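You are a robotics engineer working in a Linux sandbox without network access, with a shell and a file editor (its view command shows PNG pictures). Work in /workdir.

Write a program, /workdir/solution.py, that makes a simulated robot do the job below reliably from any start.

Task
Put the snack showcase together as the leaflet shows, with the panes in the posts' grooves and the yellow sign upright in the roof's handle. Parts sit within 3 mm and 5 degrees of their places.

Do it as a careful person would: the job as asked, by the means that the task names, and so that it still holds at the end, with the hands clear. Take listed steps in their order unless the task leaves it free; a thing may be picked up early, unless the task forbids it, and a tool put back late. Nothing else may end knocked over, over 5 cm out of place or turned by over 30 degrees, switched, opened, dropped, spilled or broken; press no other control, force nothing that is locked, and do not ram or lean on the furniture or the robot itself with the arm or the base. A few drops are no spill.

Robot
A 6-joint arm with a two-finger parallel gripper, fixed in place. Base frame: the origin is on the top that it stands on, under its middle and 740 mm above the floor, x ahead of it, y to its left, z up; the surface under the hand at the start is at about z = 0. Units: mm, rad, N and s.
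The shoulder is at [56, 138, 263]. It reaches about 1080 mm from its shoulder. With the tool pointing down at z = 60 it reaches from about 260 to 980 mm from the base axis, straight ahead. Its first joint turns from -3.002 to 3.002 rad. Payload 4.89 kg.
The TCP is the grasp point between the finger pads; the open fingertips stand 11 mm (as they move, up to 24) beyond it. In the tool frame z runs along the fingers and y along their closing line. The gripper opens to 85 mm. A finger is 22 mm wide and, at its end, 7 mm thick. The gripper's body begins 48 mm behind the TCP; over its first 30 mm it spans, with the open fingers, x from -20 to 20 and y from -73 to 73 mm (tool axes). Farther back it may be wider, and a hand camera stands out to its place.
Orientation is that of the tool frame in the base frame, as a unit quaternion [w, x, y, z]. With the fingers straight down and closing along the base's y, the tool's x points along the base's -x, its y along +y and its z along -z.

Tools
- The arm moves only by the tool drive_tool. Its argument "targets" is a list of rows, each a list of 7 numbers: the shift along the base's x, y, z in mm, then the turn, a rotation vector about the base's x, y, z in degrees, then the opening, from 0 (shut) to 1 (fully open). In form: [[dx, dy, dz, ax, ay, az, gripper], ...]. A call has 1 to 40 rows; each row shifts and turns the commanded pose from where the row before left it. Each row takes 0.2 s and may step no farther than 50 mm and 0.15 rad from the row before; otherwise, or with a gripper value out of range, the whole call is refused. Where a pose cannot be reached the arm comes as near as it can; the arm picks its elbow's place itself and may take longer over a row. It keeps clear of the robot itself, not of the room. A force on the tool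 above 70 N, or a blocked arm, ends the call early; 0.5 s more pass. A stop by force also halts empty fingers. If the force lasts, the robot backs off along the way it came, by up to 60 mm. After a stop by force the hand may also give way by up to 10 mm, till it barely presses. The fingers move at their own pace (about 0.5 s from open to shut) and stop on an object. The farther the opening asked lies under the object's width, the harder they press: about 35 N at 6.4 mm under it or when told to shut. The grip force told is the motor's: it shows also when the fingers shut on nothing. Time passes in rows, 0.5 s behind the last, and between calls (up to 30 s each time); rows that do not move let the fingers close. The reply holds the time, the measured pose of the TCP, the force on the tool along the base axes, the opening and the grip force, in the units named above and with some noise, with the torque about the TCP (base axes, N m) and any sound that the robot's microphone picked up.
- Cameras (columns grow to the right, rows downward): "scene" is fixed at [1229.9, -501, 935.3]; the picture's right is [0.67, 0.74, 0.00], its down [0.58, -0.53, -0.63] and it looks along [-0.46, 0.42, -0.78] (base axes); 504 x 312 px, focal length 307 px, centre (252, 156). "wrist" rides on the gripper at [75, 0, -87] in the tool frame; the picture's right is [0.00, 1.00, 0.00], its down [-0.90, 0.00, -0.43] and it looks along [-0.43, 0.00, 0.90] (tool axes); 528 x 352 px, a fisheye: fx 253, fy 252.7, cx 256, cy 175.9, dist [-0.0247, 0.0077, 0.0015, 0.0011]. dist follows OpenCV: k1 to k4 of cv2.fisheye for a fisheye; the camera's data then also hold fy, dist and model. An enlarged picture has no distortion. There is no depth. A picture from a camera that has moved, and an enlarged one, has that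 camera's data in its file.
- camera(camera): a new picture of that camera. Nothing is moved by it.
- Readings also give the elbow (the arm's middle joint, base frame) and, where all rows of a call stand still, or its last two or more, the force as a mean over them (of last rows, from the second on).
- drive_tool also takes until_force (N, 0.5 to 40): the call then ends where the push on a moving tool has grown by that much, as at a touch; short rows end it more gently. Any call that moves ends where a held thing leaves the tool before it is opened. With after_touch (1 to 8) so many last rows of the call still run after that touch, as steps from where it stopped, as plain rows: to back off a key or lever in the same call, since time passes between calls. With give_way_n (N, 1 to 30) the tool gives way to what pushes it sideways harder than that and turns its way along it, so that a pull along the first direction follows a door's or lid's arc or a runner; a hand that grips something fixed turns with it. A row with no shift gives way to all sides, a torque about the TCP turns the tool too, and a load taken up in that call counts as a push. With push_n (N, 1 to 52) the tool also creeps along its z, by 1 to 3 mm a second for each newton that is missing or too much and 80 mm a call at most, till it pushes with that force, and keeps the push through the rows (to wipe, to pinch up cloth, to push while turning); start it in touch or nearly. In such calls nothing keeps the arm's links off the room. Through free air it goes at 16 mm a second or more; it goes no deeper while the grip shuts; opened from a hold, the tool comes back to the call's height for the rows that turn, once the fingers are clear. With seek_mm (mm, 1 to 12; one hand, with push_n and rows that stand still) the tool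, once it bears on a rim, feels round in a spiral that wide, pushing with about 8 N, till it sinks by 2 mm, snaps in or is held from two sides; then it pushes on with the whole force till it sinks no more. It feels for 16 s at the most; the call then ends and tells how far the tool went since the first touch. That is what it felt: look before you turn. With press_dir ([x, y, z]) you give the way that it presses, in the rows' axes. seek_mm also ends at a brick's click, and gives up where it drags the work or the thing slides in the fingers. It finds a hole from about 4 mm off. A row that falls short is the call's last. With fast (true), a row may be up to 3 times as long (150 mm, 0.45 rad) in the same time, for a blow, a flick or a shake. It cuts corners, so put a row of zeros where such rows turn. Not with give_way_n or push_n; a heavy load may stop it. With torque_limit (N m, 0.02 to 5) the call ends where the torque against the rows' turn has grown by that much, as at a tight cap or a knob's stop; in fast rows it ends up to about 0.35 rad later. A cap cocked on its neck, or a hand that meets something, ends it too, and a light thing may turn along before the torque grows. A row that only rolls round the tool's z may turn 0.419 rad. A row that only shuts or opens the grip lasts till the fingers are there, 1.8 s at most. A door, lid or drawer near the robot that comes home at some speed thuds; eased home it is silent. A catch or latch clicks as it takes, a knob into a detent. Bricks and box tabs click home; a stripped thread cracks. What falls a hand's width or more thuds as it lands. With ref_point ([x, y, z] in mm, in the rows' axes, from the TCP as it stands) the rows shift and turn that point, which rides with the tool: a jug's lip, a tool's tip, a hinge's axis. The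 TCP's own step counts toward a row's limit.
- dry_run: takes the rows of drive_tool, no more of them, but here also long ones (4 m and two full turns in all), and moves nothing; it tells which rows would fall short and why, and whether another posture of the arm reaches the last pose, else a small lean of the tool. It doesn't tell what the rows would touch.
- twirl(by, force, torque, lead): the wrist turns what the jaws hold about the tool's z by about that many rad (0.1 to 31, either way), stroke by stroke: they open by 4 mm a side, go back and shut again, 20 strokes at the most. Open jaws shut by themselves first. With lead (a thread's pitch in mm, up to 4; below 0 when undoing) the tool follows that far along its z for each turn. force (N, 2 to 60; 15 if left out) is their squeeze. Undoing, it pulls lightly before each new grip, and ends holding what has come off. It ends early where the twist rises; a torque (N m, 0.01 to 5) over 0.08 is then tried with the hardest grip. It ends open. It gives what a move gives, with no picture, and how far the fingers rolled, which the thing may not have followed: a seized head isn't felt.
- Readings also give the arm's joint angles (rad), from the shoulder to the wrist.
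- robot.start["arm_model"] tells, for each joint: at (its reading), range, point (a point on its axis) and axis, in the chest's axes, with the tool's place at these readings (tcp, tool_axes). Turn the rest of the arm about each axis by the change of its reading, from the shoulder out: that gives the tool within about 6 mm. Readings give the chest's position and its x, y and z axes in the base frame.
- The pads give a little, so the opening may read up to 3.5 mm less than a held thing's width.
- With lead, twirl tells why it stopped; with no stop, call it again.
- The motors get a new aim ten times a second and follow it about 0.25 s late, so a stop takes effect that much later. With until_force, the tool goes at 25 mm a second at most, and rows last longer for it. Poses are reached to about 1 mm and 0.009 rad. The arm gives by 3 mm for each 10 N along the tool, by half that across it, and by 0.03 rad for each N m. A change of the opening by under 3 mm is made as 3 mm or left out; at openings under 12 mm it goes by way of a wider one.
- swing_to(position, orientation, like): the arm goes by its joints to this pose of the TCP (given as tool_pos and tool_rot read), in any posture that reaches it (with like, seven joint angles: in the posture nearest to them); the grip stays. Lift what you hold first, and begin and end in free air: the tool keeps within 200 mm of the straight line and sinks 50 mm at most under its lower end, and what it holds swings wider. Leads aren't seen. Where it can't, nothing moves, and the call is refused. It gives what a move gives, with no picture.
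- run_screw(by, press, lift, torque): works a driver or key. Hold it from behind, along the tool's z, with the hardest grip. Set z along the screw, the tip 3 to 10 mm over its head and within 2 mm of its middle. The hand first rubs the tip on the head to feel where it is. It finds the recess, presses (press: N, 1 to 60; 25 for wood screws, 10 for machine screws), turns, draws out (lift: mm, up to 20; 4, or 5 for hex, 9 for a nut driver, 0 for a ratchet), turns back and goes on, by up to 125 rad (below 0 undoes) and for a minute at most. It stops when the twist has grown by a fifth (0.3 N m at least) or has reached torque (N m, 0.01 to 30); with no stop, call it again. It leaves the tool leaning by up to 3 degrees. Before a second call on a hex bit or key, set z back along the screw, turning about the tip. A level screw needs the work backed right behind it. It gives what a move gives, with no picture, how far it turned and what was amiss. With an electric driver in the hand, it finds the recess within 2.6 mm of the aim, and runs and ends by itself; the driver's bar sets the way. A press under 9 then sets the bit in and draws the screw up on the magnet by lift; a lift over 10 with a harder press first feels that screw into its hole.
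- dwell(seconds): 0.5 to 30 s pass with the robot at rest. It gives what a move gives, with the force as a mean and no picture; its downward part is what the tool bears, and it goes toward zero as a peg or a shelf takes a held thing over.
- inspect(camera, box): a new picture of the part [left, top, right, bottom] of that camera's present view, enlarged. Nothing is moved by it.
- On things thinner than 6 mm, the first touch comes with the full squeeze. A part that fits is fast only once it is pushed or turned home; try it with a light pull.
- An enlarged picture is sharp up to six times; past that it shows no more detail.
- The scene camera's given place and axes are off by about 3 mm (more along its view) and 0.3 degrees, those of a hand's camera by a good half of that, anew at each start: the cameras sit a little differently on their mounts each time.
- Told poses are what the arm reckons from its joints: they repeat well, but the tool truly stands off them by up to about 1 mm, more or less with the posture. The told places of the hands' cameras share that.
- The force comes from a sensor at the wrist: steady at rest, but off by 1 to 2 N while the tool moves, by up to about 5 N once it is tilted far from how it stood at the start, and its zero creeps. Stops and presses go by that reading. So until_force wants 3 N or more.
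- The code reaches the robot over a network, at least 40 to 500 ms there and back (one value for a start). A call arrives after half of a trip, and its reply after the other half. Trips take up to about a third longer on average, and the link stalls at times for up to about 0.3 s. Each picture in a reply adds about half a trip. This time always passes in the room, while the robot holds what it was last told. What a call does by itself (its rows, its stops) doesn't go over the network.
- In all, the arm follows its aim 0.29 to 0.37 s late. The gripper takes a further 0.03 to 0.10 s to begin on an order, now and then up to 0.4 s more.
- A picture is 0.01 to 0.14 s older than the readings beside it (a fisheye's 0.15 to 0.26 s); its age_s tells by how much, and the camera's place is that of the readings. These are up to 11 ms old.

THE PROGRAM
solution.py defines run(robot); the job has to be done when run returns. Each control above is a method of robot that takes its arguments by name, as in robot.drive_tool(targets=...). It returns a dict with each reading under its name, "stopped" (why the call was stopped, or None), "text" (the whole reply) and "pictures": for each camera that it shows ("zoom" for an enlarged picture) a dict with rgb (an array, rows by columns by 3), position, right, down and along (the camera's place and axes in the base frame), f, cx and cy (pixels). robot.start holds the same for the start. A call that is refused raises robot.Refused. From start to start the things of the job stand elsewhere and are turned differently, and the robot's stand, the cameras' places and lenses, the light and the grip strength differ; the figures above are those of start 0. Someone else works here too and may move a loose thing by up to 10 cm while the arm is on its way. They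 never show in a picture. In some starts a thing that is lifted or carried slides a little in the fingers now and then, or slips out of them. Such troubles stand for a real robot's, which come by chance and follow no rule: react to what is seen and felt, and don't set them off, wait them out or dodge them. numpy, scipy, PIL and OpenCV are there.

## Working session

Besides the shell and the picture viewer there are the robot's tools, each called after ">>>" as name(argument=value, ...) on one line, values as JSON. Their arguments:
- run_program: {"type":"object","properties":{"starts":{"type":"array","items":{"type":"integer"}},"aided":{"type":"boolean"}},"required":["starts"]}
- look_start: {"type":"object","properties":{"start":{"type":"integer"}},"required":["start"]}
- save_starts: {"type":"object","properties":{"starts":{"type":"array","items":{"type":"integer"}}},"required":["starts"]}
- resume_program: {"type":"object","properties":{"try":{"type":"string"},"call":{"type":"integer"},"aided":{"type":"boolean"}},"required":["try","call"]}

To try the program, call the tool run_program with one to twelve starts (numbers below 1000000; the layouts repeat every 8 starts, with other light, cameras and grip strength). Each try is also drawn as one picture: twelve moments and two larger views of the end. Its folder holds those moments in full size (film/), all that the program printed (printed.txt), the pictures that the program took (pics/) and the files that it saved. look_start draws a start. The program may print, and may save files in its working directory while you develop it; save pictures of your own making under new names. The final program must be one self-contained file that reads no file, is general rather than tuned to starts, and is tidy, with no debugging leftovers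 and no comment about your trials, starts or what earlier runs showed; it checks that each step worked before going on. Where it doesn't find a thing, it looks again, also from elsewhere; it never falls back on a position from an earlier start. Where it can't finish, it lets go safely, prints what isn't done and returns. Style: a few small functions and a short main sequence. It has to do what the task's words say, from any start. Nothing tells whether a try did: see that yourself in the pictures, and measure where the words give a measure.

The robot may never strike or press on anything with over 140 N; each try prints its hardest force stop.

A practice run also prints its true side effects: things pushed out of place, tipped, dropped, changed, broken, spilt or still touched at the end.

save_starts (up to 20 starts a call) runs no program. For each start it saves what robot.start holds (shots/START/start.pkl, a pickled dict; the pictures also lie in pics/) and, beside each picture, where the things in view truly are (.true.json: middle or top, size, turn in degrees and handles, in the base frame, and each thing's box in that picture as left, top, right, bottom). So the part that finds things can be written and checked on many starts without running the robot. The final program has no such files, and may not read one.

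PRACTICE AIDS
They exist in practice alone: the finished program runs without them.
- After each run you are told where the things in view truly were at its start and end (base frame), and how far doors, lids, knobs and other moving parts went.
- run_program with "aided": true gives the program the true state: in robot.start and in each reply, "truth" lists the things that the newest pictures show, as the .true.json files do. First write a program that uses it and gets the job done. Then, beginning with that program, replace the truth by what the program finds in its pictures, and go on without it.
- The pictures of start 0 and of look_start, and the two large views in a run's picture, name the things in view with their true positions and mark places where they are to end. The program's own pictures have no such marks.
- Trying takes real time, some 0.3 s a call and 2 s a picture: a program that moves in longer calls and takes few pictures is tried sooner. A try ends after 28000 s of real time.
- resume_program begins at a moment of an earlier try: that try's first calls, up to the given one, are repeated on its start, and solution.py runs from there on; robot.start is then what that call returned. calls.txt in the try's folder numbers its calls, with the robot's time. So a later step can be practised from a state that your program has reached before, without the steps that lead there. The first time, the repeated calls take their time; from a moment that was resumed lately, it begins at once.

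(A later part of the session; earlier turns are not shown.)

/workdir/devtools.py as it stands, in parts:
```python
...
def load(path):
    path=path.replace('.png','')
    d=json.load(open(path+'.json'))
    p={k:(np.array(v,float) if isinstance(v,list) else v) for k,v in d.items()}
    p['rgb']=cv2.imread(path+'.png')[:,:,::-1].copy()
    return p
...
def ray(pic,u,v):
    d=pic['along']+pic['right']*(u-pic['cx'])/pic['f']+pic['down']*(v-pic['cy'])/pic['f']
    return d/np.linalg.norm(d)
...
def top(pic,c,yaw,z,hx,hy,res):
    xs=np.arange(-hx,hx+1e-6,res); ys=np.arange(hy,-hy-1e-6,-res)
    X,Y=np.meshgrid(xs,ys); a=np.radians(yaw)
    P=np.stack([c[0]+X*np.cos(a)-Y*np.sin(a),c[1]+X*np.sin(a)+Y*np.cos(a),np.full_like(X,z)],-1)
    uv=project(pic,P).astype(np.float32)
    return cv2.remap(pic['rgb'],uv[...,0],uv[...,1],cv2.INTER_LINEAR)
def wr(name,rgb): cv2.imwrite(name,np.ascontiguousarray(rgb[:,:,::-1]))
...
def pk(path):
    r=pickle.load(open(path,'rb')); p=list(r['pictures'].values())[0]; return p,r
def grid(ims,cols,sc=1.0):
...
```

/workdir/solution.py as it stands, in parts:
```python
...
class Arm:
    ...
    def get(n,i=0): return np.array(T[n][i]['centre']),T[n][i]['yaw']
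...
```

View /workdir/tmp/a.png

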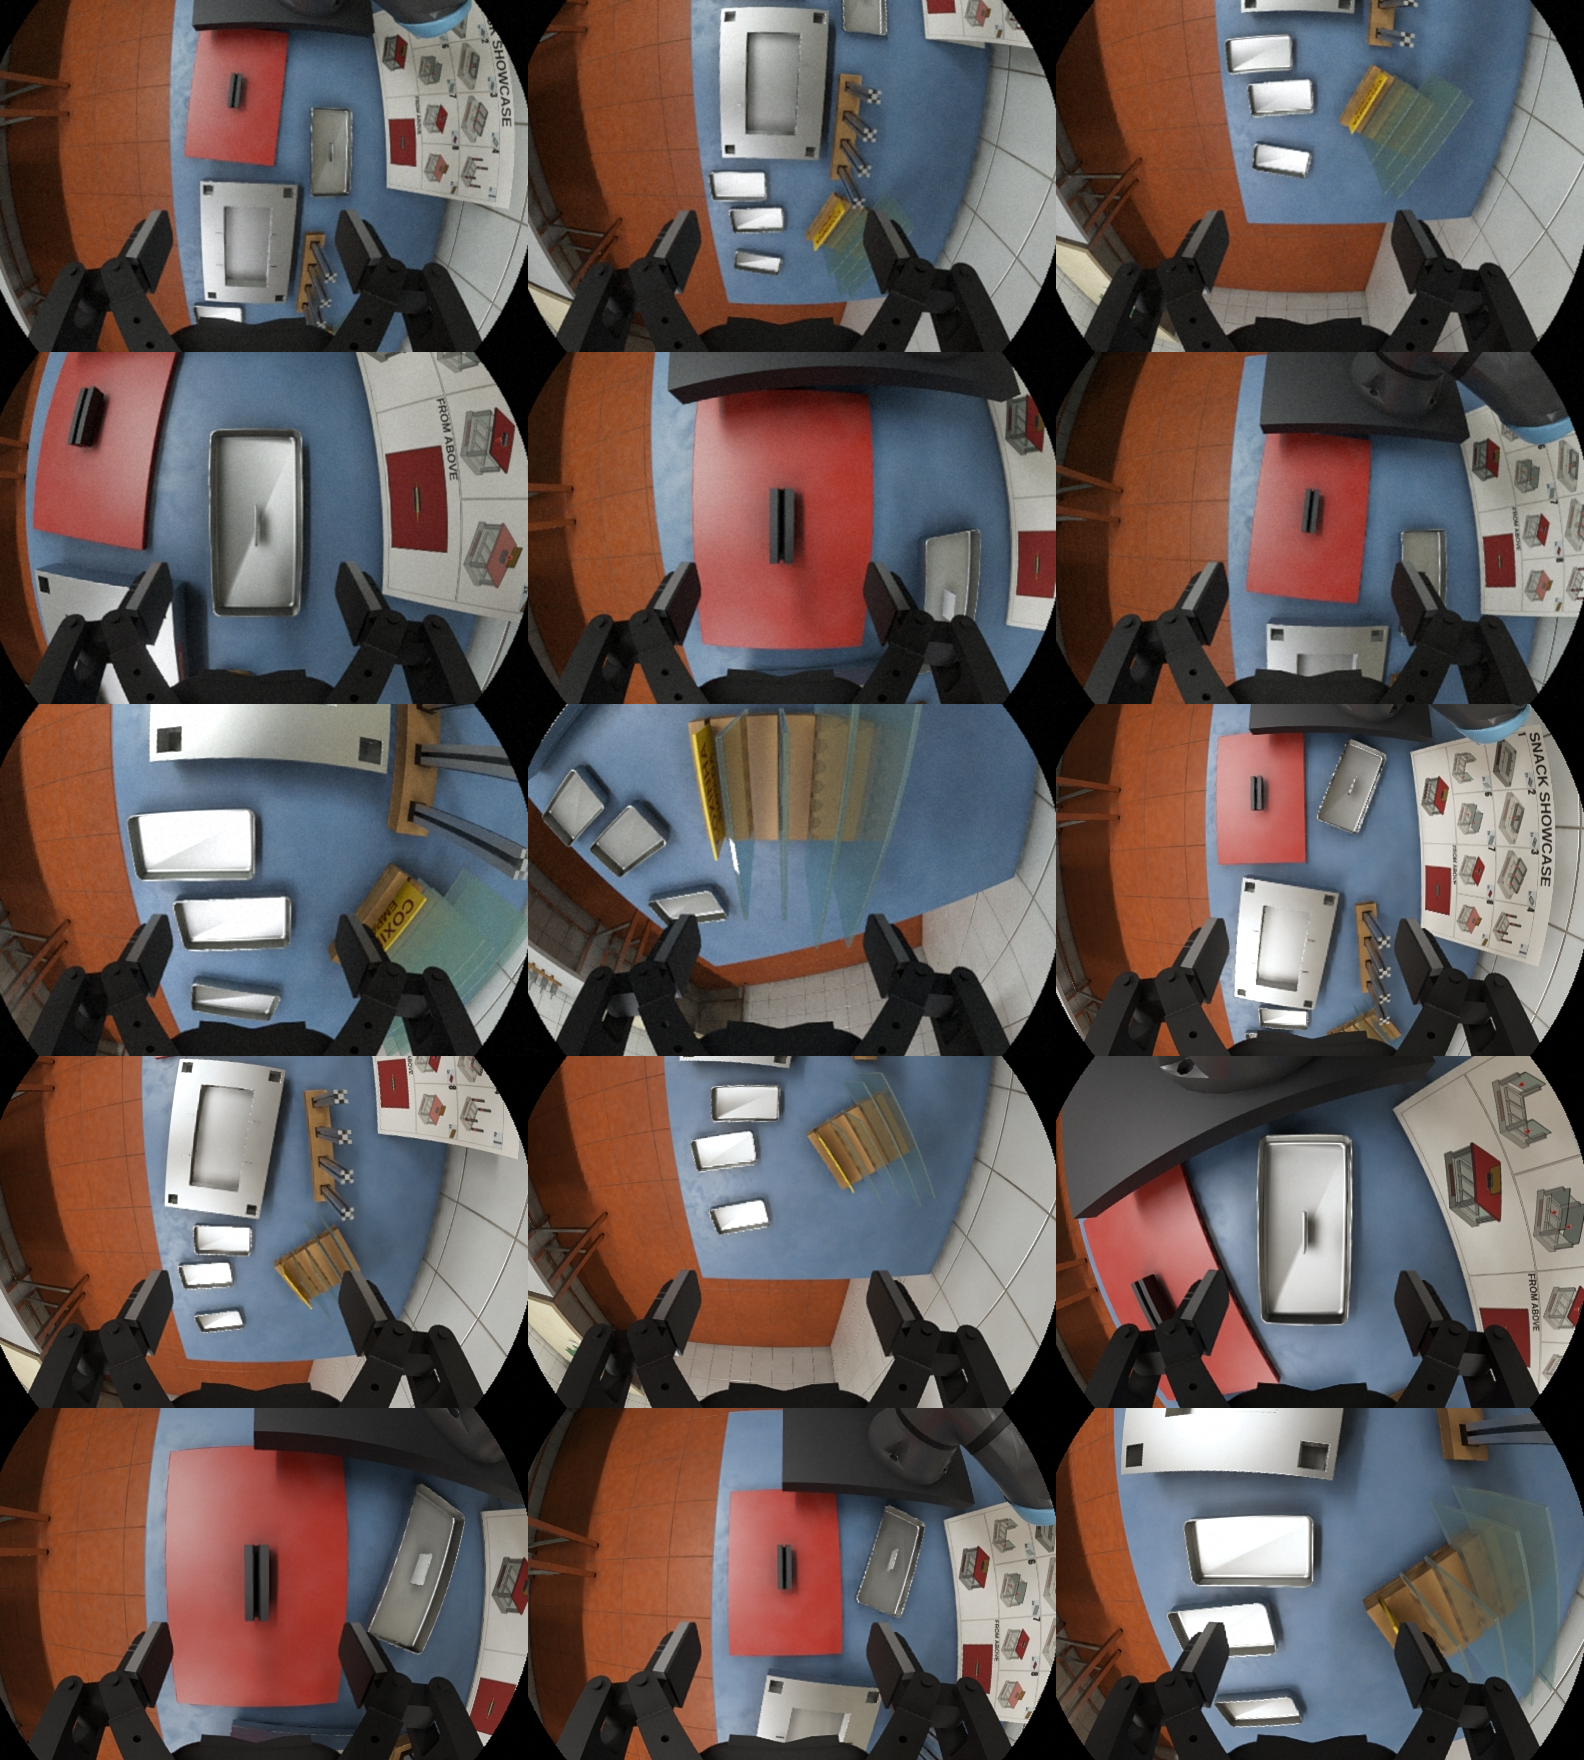

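```bash
cd /workdir; mkdir -p src; cat > src/a_geom.py <<'EOF'
"""Builds the snack showcase in the leaflet's order: pan, trays, posts, panes, roof, sign.

Poses are 4x4 matrices in the robot's base frame (mm, degrees). A part's own frame lies in the
middle of its top, x along its length and z up.
"""
import itertools
from dataclasses import dataclass

import cv2
import numpy as np
from scipy.ndimage import gaussian_filter1d, map_coordinates
from scipy.optimize import least_squares
from scipy.spatial.transform import Rotation


class Trouble(Exception):
    """A step did not work."""


# ---------------------------------------------------------------- poses

def frame(x=0.0, y=0.0, z=0.0, rx=0.0, ry=0.0, rz=0.0):
    pose = np.eye(4)
    pose[:3, :3] = Rotation.from_rotvec([rx, ry, rz], degrees=True).as_matrix()
    pose[:3, 3] = x, y, z
    return pose


inv = np.linalg.inv


def moved(pose, points):
    return np.asarray(points, float) @ pose[:3, :3].T + pose[:3, 3]


def turn_of(pose):
    return Rotation.from_matrix(pose[:3, :3]).as_rotvec(degrees=True)


def numbers(pose):
    return np.r_[pose[:3, 3], turn_of(pose)]


def yaw_of(pose):
    return np.degrees(np.arctan2(-pose[0, 1], pose[1, 1]))


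def level(pose):
    return frame(*pose[:3, 3], rz=yaw_of(pose))


def raised(pose, height):
    return frame(z=height) @ pose


def hand(x=0.0, y=0.0, z=0.0, yaw=0.0, lean=0.0):
    """The tool pointing down, its camera on the -x side; a lean swings the fingers toward +x."""
    return frame(x, y, z, rz=yaw) @ frame(ry=180.0 - lean)


def outline(length, width, x=0.0, y=0.0, z=0.0, corner=0.0):
    """The four sides of a level rectangle, short of its rounded corners."""
    a, b = length / 2, width / 2
    sides = [[(-a + corner, s * b, 0), (a - corner, s * b, 0)] for s in (-1, 1)]
    sides += [[(s * a, -b + corner, 0), (s * a, b - corner, 0)] for s in (-1, 1)]
    return np.array(sides) + (x, y, z)


EOF
cat > src/b_vision.py <<'EOF'
# ---------------------------------------------------------------- fitting edge models to pictures

class View:
    """A picture with its camera's pose, corrected by the calibrated mount."""

    def __init__(self, picture, mount, tool=None):
        self.lens = picture
        self.told = np.eye(4)
        self.told[:3] = np.column_stack([picture[k] for k in ("right", "down", "along", "position")])
        self.camera = self.told @ mount
        self.tool = tool
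        self.image = cv2.GaussianBlur(np.sqrt(picture["rgb"].astype(np.float32) + 8) * 16, (0, 0), 0.6)

    def project(self, points):
        x, y, z = np.moveaxis(moved(inv(self.camera), points), -1, 0)
        lens = self.lens
        if "dist" in lens:
            off_axis = np.maximum(np.hypot(x, y), 1e-9)
            angle = np.arctan2(off_axis, z)
            scale = angle * np.polyval([*lens["dist"][::-1], 1.0], angle ** 2) / off_axis
        else:
            scale = 1 / np.maximum(z, 1e-3)
        return np.stack([lens["f"] * x * scale + lens["cx"] - PIXEL_MIDDLE,
                         lens.get("fy", lens["f"]) * y * scale + lens["cy"] - PIXEL_MIDDLE], -1)

    def sample(self, pixels):
        flat = pixels.reshape(len(pixels), -1, 2).astype(np.float32)
        colours = cv2.remap(self.image, flat, None, cv2.INTER_LINEAR, borderMode=cv2.BORDER_REPLICATE)
        return colours.reshape(*pixels.shape[:-1], 3)

    def shows(self, points, boxes=()):
        """Which points lie inside the picture and behind none of the boxes (pose, low, high)."""
        pixels = self.project(points)
        seen = np.all((pixels > 3) & (pixels < np.array(self.image.shape[1::-1]) - 4), -1)
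        for pose, low, high in boxes:
            eye, ends = moved(inv(pose), self.camera[:3, 3]), moved(inv(pose), points)
            cuts = (np.array([low, high]) - eye)[:, None] / (ends - eye + 1e-9)
            seen &= cuts.min(0).max(-1).clip(0) > cuts.max(0).min(-1).clip(None, 1)
        return seen


PIXEL_MIDDLE = 0.5


def dots(edges, spacing):
    """Points along the edges, their directions and the index of the edge each lies on."""
    points, ways, owners = [], [], []
    for index, (a, b) in enumerate(edges):
        length = np.linalg.norm(b - a)
        count = int(np.clip(length / spacing, 3, 40))
        points.append(a + np.outer((np.arange(count) + 1) / (count + 1), b - a))
        ways.append(np.tile((b - a) / length, (count, 1)))
        owners += [index] * count
    return np.vstack(points), np.vstack(ways), np.array(owners)


class Probe:
    """The contrast across a model's edges in one view, at offsets of up to `reach` pixels."""
    STEP = 0.5

    def __init__(self, view, edges, pose, boxes, spans, spacing=4.0):
        points, ways, owners = dots(edges, spacing)
        seen = view.shows(moved(pose, points), boxes)
        self.view, self.points, self.owners = view, points[seen], owners[seen]
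        self.pixels = view.project(moved(pose, self.points))
        along = view.project(moved(pose, self.points + 0.1 * ways[seen])) - self.pixels
        along /= np.linalg.norm(along, axis=1, keepdims=True) + 1e-12
        self.normals = along[:, ::-1] * (1, -1)
        self.slopes = np.stack([self.offsets(pose @ frame(*step)) * 100 for step in np.eye(6) / 100], -1)
        if not seen.any():
            self.reach, self.contrast = 1, np.zeros((0, 5))
            return
        self.reach = int(min((np.abs(self.slopes) @ spans).max(), 90)) + 4
        across = np.arange(-self.reach, self.reach + 0.1, self.STEP)
        strip = (self.pixels[:, None, None] + across[:, None, None] * self.normals[:, None, None]
                 + np.arange(-3, 4)[:, None] * along[:, None, None])
        change = gaussian_filter1d(view.sample(strip).mean(2), 1.2, axis=1, order=1) / self.STEP
        self.contrast = np.linalg.norm(change, axis=-1)

    def offsets(self, pose):
        return np.sum((self.view.project(moved(pose, self.points)) - self.pixels) * self.normals, -1)

    def votes(self, steps):
        strength = self.contrast / (self.contrast + 6.0)
        index = np.rint((steps @ self.slopes.T + self.reach) / self.STEP).astype(int)
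        return strength[np.arange(len(strength)), index.clip(0, strength.shape[1] - 1)].sum(1)

    def peaks(self, width):
        """The offset of the best edge near each point, and whether there is one."""
        c = self.contrast
        across = np.arange(1, c.shape[1] - 1) * self.STEP - self.reach
        tops = (c[:, 1:-1] >= c[:, :-2]) & (c[:, 1:-1] > c[:, 2:]) & (c[:, 1:-1] > 2.5)
        worth = tops * c[:, 1:-1] * np.exp(-0.5 * (across / width) ** 2)
        best, rows = worth.argmax(1), np.arange(len(c))
        left, middle, right = (c[rows, best + k] for k in range(3))
        fine = 0.5 * (left - right) / np.minimum(left - 2 * middle + right, -1e-6)
        return across[best] + fine.clip(-1, 1) * self.STEP, tops[rows, best] & (np.abs(across[best]) < 2.5 * width)


EOF
cat > tmp/ba.py <<'EOF'
import sys; sys.path.insert(0,'.')
exec(open('src/a_geom.py').read()); exec(open('src/b_vision.py').read())
import devtools as dv, json
np.set_printoptions(precision=2,suppress=True,linewidth=200)
def model(d):
    L,W,sx,sy,s,wl,ww=d
    return np.vstack([outline(L,W),outline(wl,ww)]+[outline(s,s,a*sx,b*sy) for a in (-1,1) for b in (-1,1)])
D0=np.array([292,192,130,80,21,195,97.])
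def coarse(views,edges,pose,spans):
    for k in range(3):
        pr=[Probe(v,edges,pose,(),spans) for v in views]
        steps=np.array(list(itertools.product(*[np.linspace(-s,s,15) if s else [0] for s in spans])))
        pose=pose@frame(*steps[sum(p.votes(steps) for p in pr).argmax()]); spans=spans/4
    return pose
for PIXEL_MIDDLE in (0.0,0.5):
  for s in range(8):
    tr=[t for t in json.load(open(f'shots/{s}/pics/000_scene.true.json'))['things'] if t['name']=='showcase base'][0]
    pics=[dv.pk(f'runs/006_start{s}/b{k}.pkl')[0] for k in range(4)]
    views=[View(p,np.eye(4)) for p in pics]
    P0=frame(*tr['centre'][:2],52,rz=tr['yaw'])
    poses=[coarse([v],model(D0),P0,np.array([6,6,5,0,0,1.5])) for v in views]
    D=D0.copy()
    obs=[]
    for v,p in zip(views,poses):
        pr=Probe(v,model(D0),p,(),np.zeros(6)); off,ok=pr.peaks(1.5)
        # parametrize the points by fraction along the edge
        E=model(D0)[pr.owners]; fr=np.linalg.norm(pr.points-E[:,0],axis=1)/np.linalg.norm(E[:,1]-E[:,0],axis=1)
        obs.append((v,pr,off,ok,fr))
    def res(x):
        M=frame(*x[:6]); P=P0@frame(x[6],x[7],0,x[8],x[9],x[10]); out=[]
        for v,pr,off,ok,fr in obs:
            v.camera=v.told@M; E=model(x[11:])[pr.owners]; pr.points=E[:,0]+fr[:,None]*(E[:,1]-E[:,0])
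            out.append((pr.offsets(P)-off)[ok])
        return np.concatenate(out+[x[:3]/3*.5,x[3:6]/.3*.5,x[8:10]/.05*.5])
    r=least_squares(res,np.r_[np.zeros(11),D0],loss='soft_l1',f_scale=.3)
    print(s,'mount',r.x[:6],'pose',r.x[6:11],'dims',r.x[11:],'med',np.median(np.abs(r.fun)).round(2),len(r.fun))
EOF
python3 tmp/ba.py
```

```text
0 mount [ 0.79  1.3  -1.45  0.07  0.13 -0.07] pose [ 0.38 -0.19 -0.02 -0.02  0.04] dims [293.02 193.42 129.73  79.81  20.74 195.97  96.42] med 0.17 1480
1 mount [-1.3   1.01 -4.54  0.11 -0.12  0.35] pose [ 0.73  0.73 -0.   -0.01 -0.55] dims [293.64 193.89 130.02  79.96  20.71 196.33  96.4 ] med 0.15 1479
2 mount [ 0.44  0.61  0.7   0.2  -0.37  0.52] pose [-0.26 -0.91 -0.02 -0.09 -0.66] dims [292.71 193.11 129.65  79.7   20.88 195.79  96.4 ] med 0.11 1480
3 mount [-0.44  0.53 -1.77 -0.13 -0.14  0.2 ] pose [-1.17  0.86 -0.06 -0.   -0.58] dims [293.61 193.8  129.99  80.08  20.85 196.29  96.74] med 0.17 1479
4 mount [ 0.96 -1.05 -0.25  0.11 -0.07 -0.16] pose [ 1.11  0.38  0.01 -0.01  0.38] dims [292.8  193.2  129.72  79.79  20.93 196.05  96.7 ] med 0.11 1479
5 mount [ 1.07  0.5  -1.91 -0.06 -0.28  0.56] pose [ 1.34 -0.25 -0.07 -0.13 -0.43] dims [293.3  193.54 129.91  79.93  20.85 196.15  96.56] med 0.12 1479
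6 mount [ 0.95  0.29  1.95 -0.09 -0.04  0.18] pose [ 0.64  0.35 -0.16 -0.03  0.27] dims [293.25 193.39 129.86  79.88  20.95 196.22  96.74] med 0.13 1477
7 mount [ 0.02 -0.53  0.72  0.07  0.11 -0.31] pose [-0.55 -0.23 -0.15  0.18 -0.03] dims [293.2  193.38 129.83  79.85  20.91 196.12  96.74] med 0.12 1480
0 mount [ 0.16  1.25 -1.88  0.1   0.26 -0.3 ] pose [ 0.35 -0.16 -0.05 -0.03  0.33] dims [293.53 193.82 129.95  79.97  20.78 196.31  96.76] med 0.17 1480
1 mount [-1.76  0.97 -4.84  0.15 -0.04  0.18] pose [ 0.7   0.75 -0.01 -0.04 -0.33] dims [294.04 194.19 130.2   80.11  20.77 196.6   96.58] med 0.14 1479
2 mount [-0.16  0.54  0.38  0.23 -0.25  0.31] pose [-0.26 -0.9  -0.03 -0.09 -0.41] dims [293.12 193.42 129.83  79.87  20.96 196.05  96.61] med 0.1 1480
3 mount [-0.94  0.37 -2.04 -0.1  -0.06  0.02] pose [-1.18  0.78 -0.03  0.01 -0.37] dims [293.96 194.07 130.13  80.1   20.78 196.52  96.66] med 0.15 1479
4 mount [ 0.42 -1.18 -0.54  0.13  0.03 -0.36] pose [ 1.1   0.38  0.01 -0.02  0.61] dims [293.15 193.49 129.88  79.91  20.96 196.29  96.83] med 0.11 1479
5 mount [ 0.36  0.29 -2.3  -0.05 -0.12  0.26] pose [ 1.31 -0.24 -0.08 -0.15 -0.08] dims [293.72 193.89 130.09  80.06  20.87 196.43  96.77] med 0.12 1479
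6 mount [ 0.46  0.15  1.64 -0.07  0.05  0.  ] pose [ 0.62  0.37 -0.17 -0.04  0.48] dims [293.63 193.69 130.03  79.99  20.96 196.45  96.94] med 0.14 1477
7 mount [-0.55 -0.67  0.4   0.1   0.22 -0.53] pose [-0.57 -0.24 -0.15  0.17  0.22] dims [293.59 193.7  130.    79.97  20.92 196.38  96.9 ] med 0.12 1480
```

```bash
cd /workdir; cat > tmp/fing.py <<'EOF'
import sys; sys.path.insert(0,'.')
exec(open('src/a_geom.py').read()); exec(open('src/b_vision.py').read())
import devtools as dv, json
np.set_printoptions(precision=3,suppress=True,linewidth=200)
def tool_of(r):
    q=r['tool_rot']; T=np.eye(4); T[:3,:3]=Rotation.from_quat([*q[1:],q[0]]).as_matrix(); T[:3,3]=r['tool_pos']; return T
C=[]
for s in range(8):
  for n in ('s1','s2','s3','b0','b1','b2','b3','pan','tray'):
    p,r=dv.pk(f'runs/006_start{s}/{n}.pkl'); v=View(p,np.eye(4))
    C.append(numbers(inv(tool_of(r['arm']))@v.told))
C=np.array(C); print(C.mean(0),C.std(0)); 
print(list(r.keys()))
p,r=dv.pk('runs/006_start0/b0.pkl'); print({k:v for k,v in p.items() if k!='rgb'},r['box'])
p,r=dv.pk('runs/006_start0/sock.pkl'); print({k:v for k,v in p.items() if k!='rgb'},r['box'])
CAM=frame(*C.mean(0)); print(CAM)
ims=[]
for s in (0,1):
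    p,r=dv.pk(f'runs/006_start{s}/s2.pkl'); v=View(p,np.eye(4)); T=v.told@inv(CAM)
    im=cv2.resize((v.image).clip(0,255).astype(np.uint8),None,fx=5,fy=5,interpolation=cv2.INTER_CUBIC)
    for sg in (-1,1):
        E=np.array([[(-11,sg*42.6,-26),(-11,sg*42.6,11)],[(-11,sg*42.6,11),(11,sg*42.6,11)],[(11,sg*42.6,11),(11,sg*49.6,11)],[(11,sg*42.6,11),(11,sg*42.6,-26)]],float)
        for u in v.project(moved(T,dots(E,2)[0])): cv2.circle(im,tuple(int(c) for c in (u+.5)*5),1,(255,255,0),-1)
    ims.append(im[950:1400,550:2000])
dv.wr('tmp/a.png',dv.grid(ims,1))
EOF
python3 tmp/fing.py
```

```text
[ 75.008  -0.014 -86.726 -20.    -19.994  88.383] [0.29  0.295 0.174 0.059 0.054 0.059]
['stopped', 'text', 'taken', 'truth', 'pictures', 'arm']
{'position': array([ 581.6, -118.2,  416.3]), 'right': array([0.04 , 0.999, 0.002]), 'down': array([ 0.9  , -0.037,  0.434]), 'along': array([ 0.433, -0.015, -0.901]), 'f': 388.6, 'cx': 266.4, 'cy': 428.0, 'age_s': 0.226} [130, 0, 380, 202]
{'position': array([ 653.7, -201.6,  299.5]), 'right': array([ 0.03,  1.  , -0.  ]), 'down': array([ 0.902, -0.027,  0.43 ]), 'along': array([ 0.43 , -0.013, -0.903]), 'f': 1408.9, 'cx': 263.8, 'cy': 487.1, 'age_s': 0.2} [211, 93, 301, 183]
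[[ -0.     -0.903  -0.43   75.008]
 [  1.     -0.      0.     -0.014]
 [ -0.     -0.43    0.903 -86.726]
 [  0.      0.      0.      1.   ]]
```

View /workdir/tmp/a.png

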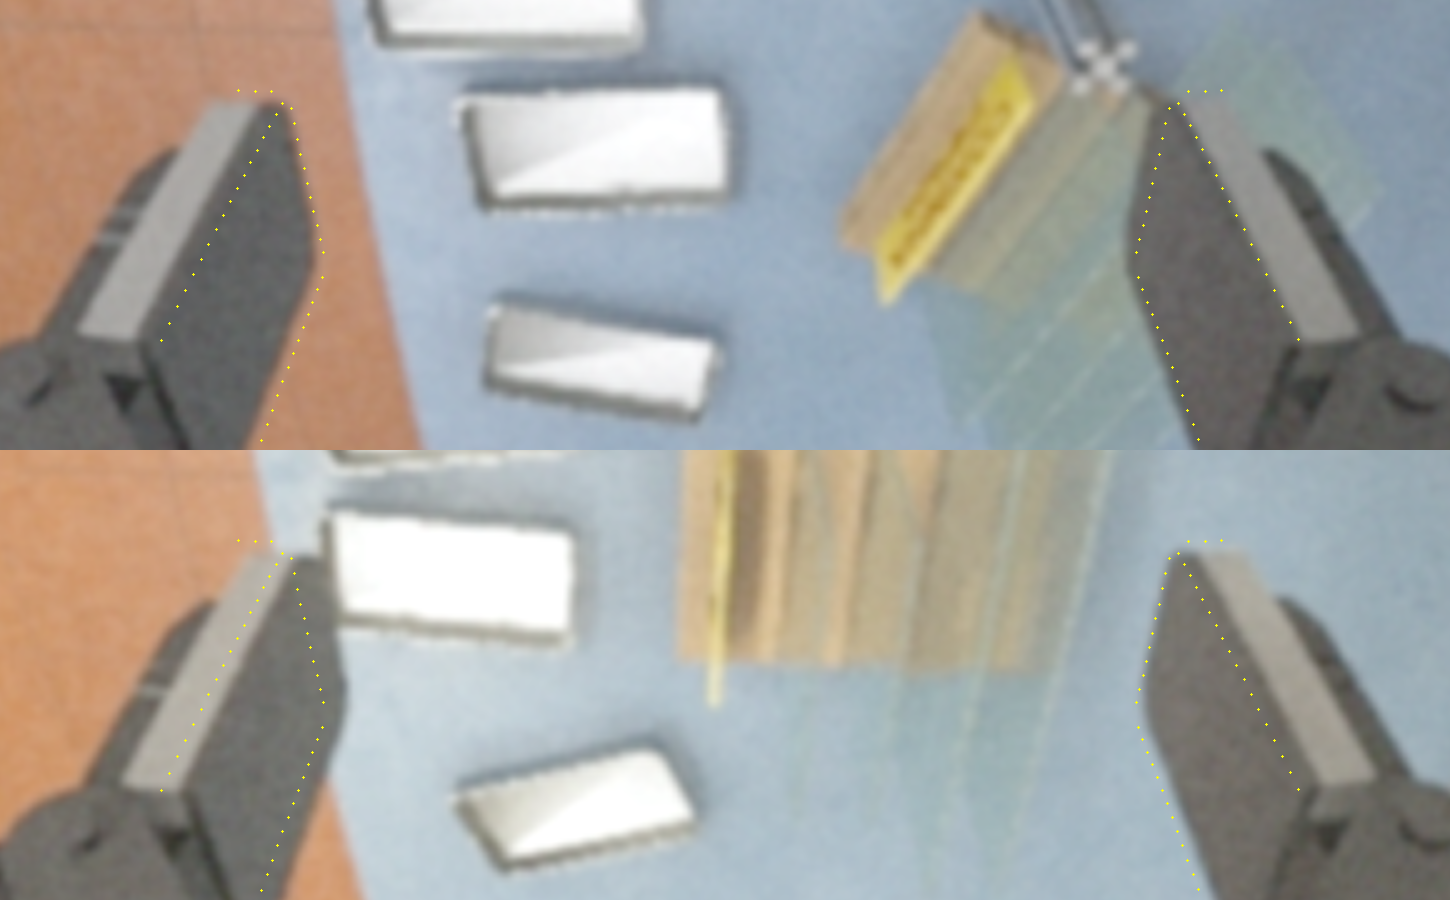

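```bash
cd /workdir; cat > tmp/ba2.py <<'EOF'
import sys; sys.path.insert(0,'.')
exec(open('src/a_geom.py').read()); exec(open('src/b_vision.py').read())
import devtools as dv, json
np.set_printoptions(precision=2,suppress=True,linewidth=200)
CAM=frame(75,0,-86.7,ry=-25.47)@frame(rz=90)
BASE=np.vstack([outline(293.7,193.7),outline(196.4,96.8)]+[outline(20.9,20.9,a*130,b*80) for a in (-1,1) for b in (-1,1)])
def fing(g=42.6,tip=10,x=11):
    return np.array([e for sg in (-1,1) for e in [[(-x,sg*g,-24),(-x,sg*g,tip-4)],[(-8,sg*g,tip),(8,sg*g,tip)],[(x,sg*(g+1),tip),(x,sg*(g+7),tip)]]],float)
def coarse(views,edges,pose,spans):
    for k in range(3):
        pr=[Probe(v,edges,pose,(),spans,2) for v in views]
        steps=np.array(list(itertools.product(*[np.linspace(-s,s,15) if s else [0] for s in spans])))
        pose=pose@frame(*steps[sum(p.votes(steps) for p in pr).argmax()]); spans=spans/4
    return pose
for PIXEL_MIDDLE in (0.0,0.5):
  R=[]
  for s in range(8):
    tr=[t for t in json.load(open(f'shots/{s}/pics/000_scene.true.json'))['things'] if t['name']=='showcase base'][0]
    pics=[dv.pk(f'runs/006_start{s}/{k}.pkl')[0] for k in 'b0 b1 b2 b3'.split()]
    views=[View(p,np.eye(4)) for p in pics]
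    P0=frame(*tr['centre'][:2],52,rz=tr['yaw'])
    obs=[]
    for v in views:
        p=coarse([v],BASE,P0,np.array([6,6,5,0,0,1.5]))
        pr=Probe(v,BASE,p,(),np.zeros(6)); obs.append((v,pr,*pr.peaks(1.5)))
    fo=[]
    for k in ('s1','s2','s3'):
        v=View(dv.pk(f'runs/006_start{s}/{k}.pkl')[0],np.eye(4)); T=v.told@inv(CAM)
        p=coarse([v],fing(),T,np.array([4,4,5,0,0,0]))
        pr=Probe(v,fing(),p,(),np.zeros(6),1.5); fo.append((v,T,pr,*pr.peaks(1.5)))
    def res(x):
        M=frame(*x[:6]); P=P0@frame(x[6],x[7],0,x[8],x[9],x[10]); out=[]
        for v,pr,off,ok in obs:
            v.camera=v.told@M
            out.append((pr.offsets(P)-off)[ok])
        for v,T,pr,off,ok in fo:
            v.camera=v.told@M
            out.append((pr.offsets(T@frame(*x[11:14]))-off)[ok])
        return np.concatenate(out+[x[:3]/3*.5,x[3:6]/.3*.5,x[8:10]/.05*.5])
    r=least_squares(res,np.r_[np.zeros(14)],loss='soft_l1',f_scale=.3)
    print(s,'mount',r.x[:6],'pose',r.x[6:11],'fingers',r.x[11:],'med',np.median(np.abs(r.fun)).round(2),np.median(np.abs(r.fun[-200:])).round(2)); R.append(r.x)
  print(np.mean(R,0),np.std(R,0))
EOF
python3 tmp/ba2.py
```

```text
0 mount [ 0.87  1.5  -2.14  0.07  0.1   0.  ] pose [ 0.37 -0.21 -0.01 -0.03 -0.04] fingers [-0.12 -0.22  0.19] med 0.19 0.2
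1 mount [-1.44  1.07 -4.53  0.12 -0.07  0.29] pose [ 0.73  0.77 -0.02 -0.02 -0.47] fingers [-0.08 -0.32  0.22] med 0.19 0.2
2 mount [ 0.18  0.77 -0.34  0.17 -0.24  0.31] pose [-0.26 -0.92 -0.02 -0.1  -0.42] fingers [-0.2  -0.69 -0.05] med 0.13 0.16
3 mount [-0.56  0.57 -1.84 -0.12 -0.07  0.06] pose [-1.18  0.78 -0.02  0.   -0.43] fingers [ 0.19 -0.41  0.01] med 0.19 0.27
4 mount [ 0.97 -0.9  -1.09  0.09 -0.11 -0.06] pose [ 1.12  0.35  0.02 -0.01  0.27] fingers [0.17 0.09 0.88] med 0.13 0.18
5 mount [ 0.75  0.5  -2.32 -0.08 -0.14  0.32] pose [ 1.31 -0.27 -0.06 -0.15 -0.15] fingers [ 0.21 -0.35  0.38] med 0.15 0.18
6 mount [ 0.9   0.31  1.47 -0.11 -0.04  0.21] pose [ 0.63  0.31 -0.13 -0.04  0.25] fingers [0.51 0.05 0.93] med 0.13 0.14
7 mount [ 0.16 -0.5   0.18  0.05  0.05 -0.22] pose [-0.55 -0.28 -0.12  0.18 -0.14] fingers [ 0.44  0.09 -0.17] med 0.14 0.18
[ 0.23  0.42 -1.33  0.02 -0.07  0.12  0.27  0.07 -0.04 -0.02 -0.14  0.14 -0.22  0.3 ] [0.8  0.74 1.71 0.1  0.1  0.19 0.81 0.55 0.05 0.09 0.27 0.24 0.26 0.38]
0 mount [ 0.41  1.26 -2.02  0.1   0.15 -0.11] pose [ 0.35 -0.22 -0.01 -0.03  0.1 ] fingers [-0.11 -0.21  0.29] med 0.18 0.18
1 mount [-1.83  0.88 -4.41  0.16 -0.03  0.17] pose [ 0.72  0.76 -0.02 -0.02 -0.33] fingers [-0.07 -0.25  0.33] med 0.18 0.21
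2 mount [-0.24  0.59 -0.21  0.2  -0.19  0.18] pose [-0.28 -0.92 -0.02 -0.11 -0.26] fingers [-0.21 -0.62  0.15] med 0.12 0.15
3 mount [-0.97  0.36 -1.7  -0.09 -0.03 -0.04] pose [-1.19  0.78 -0.03 -0.   -0.3 ] fingers [ 0.18 -0.38  0.14] med 0.19 0.27
4 mount [ 0.57 -1.1  -0.97  0.13 -0.07 -0.18] pose [ 1.11  0.35  0.02 -0.02  0.41] fingers [0.17 0.15 0.93] med 0.13 0.17
5 mount [ 0.33  0.29 -2.2  -0.04 -0.09  0.2 ] pose [ 1.31 -0.27 -0.06 -0.16 -0.01] fingers [ 0.21 -0.29  0.56] med 0.15 0.18
6 mount [ 0.54  0.1   1.59 -0.08 -0.01  0.12] pose [ 0.62  0.3  -0.12 -0.04  0.35] fingers [0.5  0.07 1.02] med 0.13 0.12
7 mount [-0.26 -0.68  0.32  0.09  0.1  -0.33] pose [-0.56 -0.28 -0.12  0.17  0.  ] fingers [ 0.43  0.14 -0.1 ] med 0.14 0.18
[-0.18  0.21 -1.2   0.06 -0.02  0.    0.26  0.06 -0.05 -0.03 -0.    0.14 -0.17  0.42] [0.79 0.73 1.71 0.11 0.1  0.19 0.81 0.55 0.05 0.09 0.27 0.24 0.25 0.37]
```

```bash
cd /workdir; cat >> devtools.py <<'EOF'
def fray(pic,u,v):
    if 'dist' not in pic: return ray(pic,u+.5,v+.5)
    x,y=(u+.5-pic['cx'])/pic['f'],(v+.5-pic['cy'])/pic['fy']; td=np.hypot(x,y); th=td; k=pic['dist']
    for _ in range(20): th=td/(1+k[0]*th**2+k[1]*th**4+k[2]*th**6+k[3]*th**8)
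    return pic['along']*np.cos(th)+(pic['right']*x+pic['down']*y)/td*np.sin(th)
def ftri(*obs):
    A=np.zeros((3,3));b=np.zeros(3)
    for pic,u,v in obs:
        d=fray(pic,u,v); M=np.eye(3)-np.outer(d,d); A+=M; b+=M@pic['position']
    return np.linalg.solve(A,b)
def fonz(pic,u,v,z):
    d=fray(pic,u,v); return pic['position']+d*(z-pic['position'][2])/d[2]
EOF
python3 - <<'EOF'
from devtools import *
np.set_printoptions(precision=1,suppress=True)
a=pk('runs/006_start0/plate.pkl')[0];b=pk('runs/006_start0/roof.pkl')[0]
print(ftri((a,205,72),(b,140,36)),ftri((a,207,81),(b,156,50)),ftri((a,413,85),(b,490,42)))
a=pk('runs/006_start7/plate.pkl')[0];b=pk('runs/006_start7/roof.pkl')[0]
print(ftri((a,783-528,1482-1408),(b,253,1430-1408)),ftri((a,783-528,1491-1408),(b,255,1449-1408)))
ims=[]
for s in range(8):
    p=pk(f'runs/006_start{s}/plate.pkl')[0]; im=cv2.resize((255*(p['rgb']/255.)**.5).astype(np.uint8),None,fx=1.5,fy=1.5)
    for z in (100,80):
        for u in project(p,[(160,y,z) for y in np.linspace(-220,160,20)]): cv2.circle(im,(int(u[0]*1.5),int(u[1]*1.5)),1,(255,255,0),-1)
    ims.append(im[:200,150:750])
wr('tmp/a.png',grid(ims,2))
wr('tmp/b.png',grid([pk(f'runs/006_start{s}/{n}.pkl')[0]['rgb'] for n in ('post','panes') for s in (0,3,7)],3,.9))
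EOF
```

```text
[ 152.5 -213.5  104.3] [ 142.2 -220.4   52.4] [148.1 131.5  94.4]
[ 152.3 -215.   102.3] [ 311.4 -210.7  405.2]
```

View /workdir/tmp/a.png

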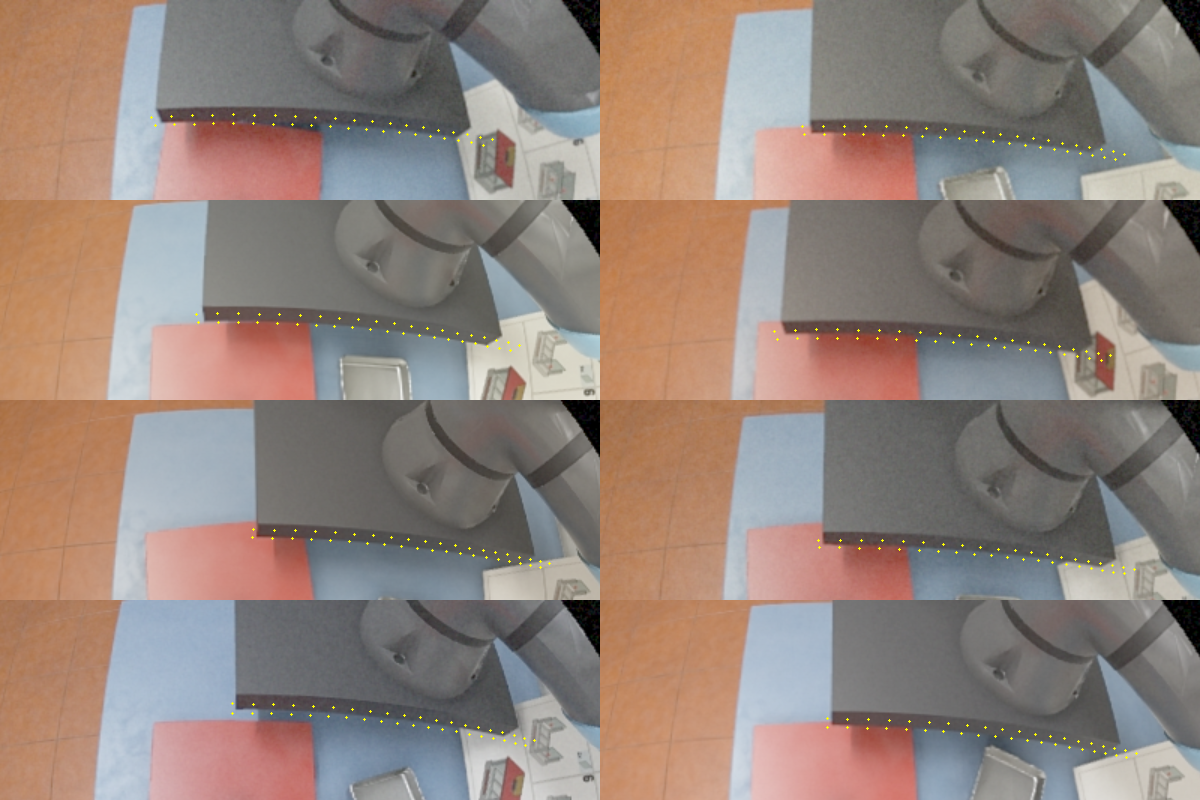

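View /workdir/tmp/b.png

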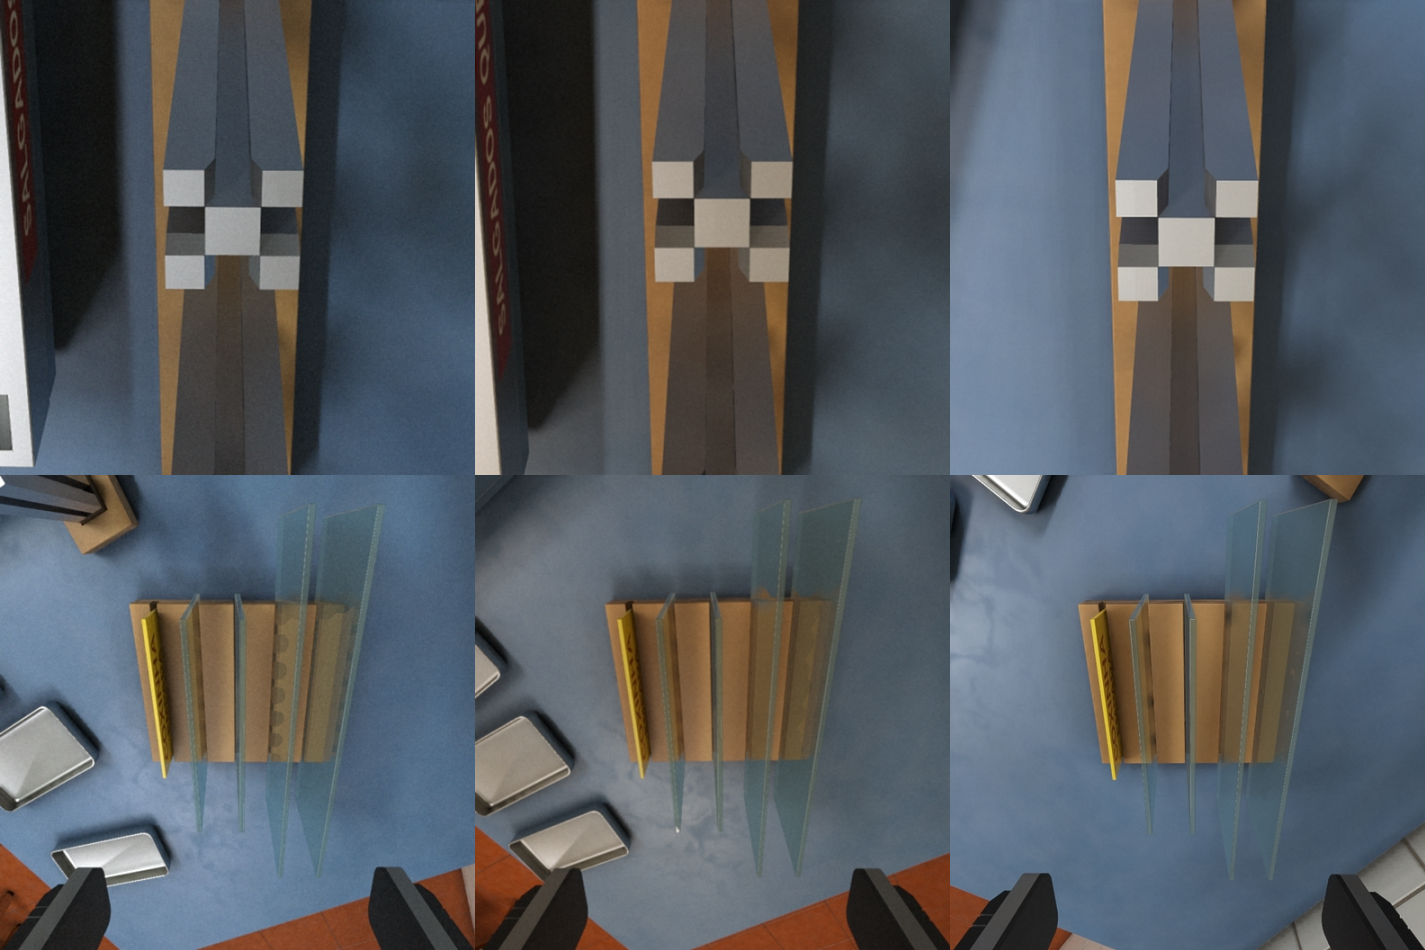

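```bash
cd /workdir; python3 - <<'EOF'
from devtools import *
def ruled(im,hx,hy,res,step=10):
    im=(255*(im/255.)**.6).astype(np.uint8)
    for x in range(-int(hx)//step*step,int(hx)+1,step):
        u=int((x+hx)/res); cv2.line(im,(u,0),(u,10 if x%50==0 else 5),(255,255,255),1)
        if x%50==0: cv2.putText(im,str(x),(u-8,22),0,.4,(255,255,255),1)
    for y in range(-int(hy)//step*step,int(hy)+1,step):
        v=int((hy-y)/res); cv2.line(im,(0,v),(10 if y%50==0 else 5,v),(255,255,255),1)
        if y%50==0: cv2.putText(im,str(y),(12,v+4),0,.4,(255,255,255),1)
    return im
ims=[]
p=pk('runs/006_start7/panes.pkl')[0]; ims.append(ruled(top(p,(895,54),35,26,140,100,.4),140,100,.4))
p=load('runs/004_start1/pics/036_zoom'); ims.append(ruled(top(p,(892,-41),-3,26,140,100,.4),140,100,.4))
p=pk('runs/006_start7/pan.pkl')[0]; ims.append(ruled(top(p,(247,-17),-21,28,140,100,.4),140,100,.4))
p=load('runs/005_start1/pics/013_zoom'); ims.append(ruled(top(p,(892,-41),-3,26,140,100,.4),140,100,.4))
wr('tmp/a.png',grid(ims,2))
EOF
```

```text
(no output)
```

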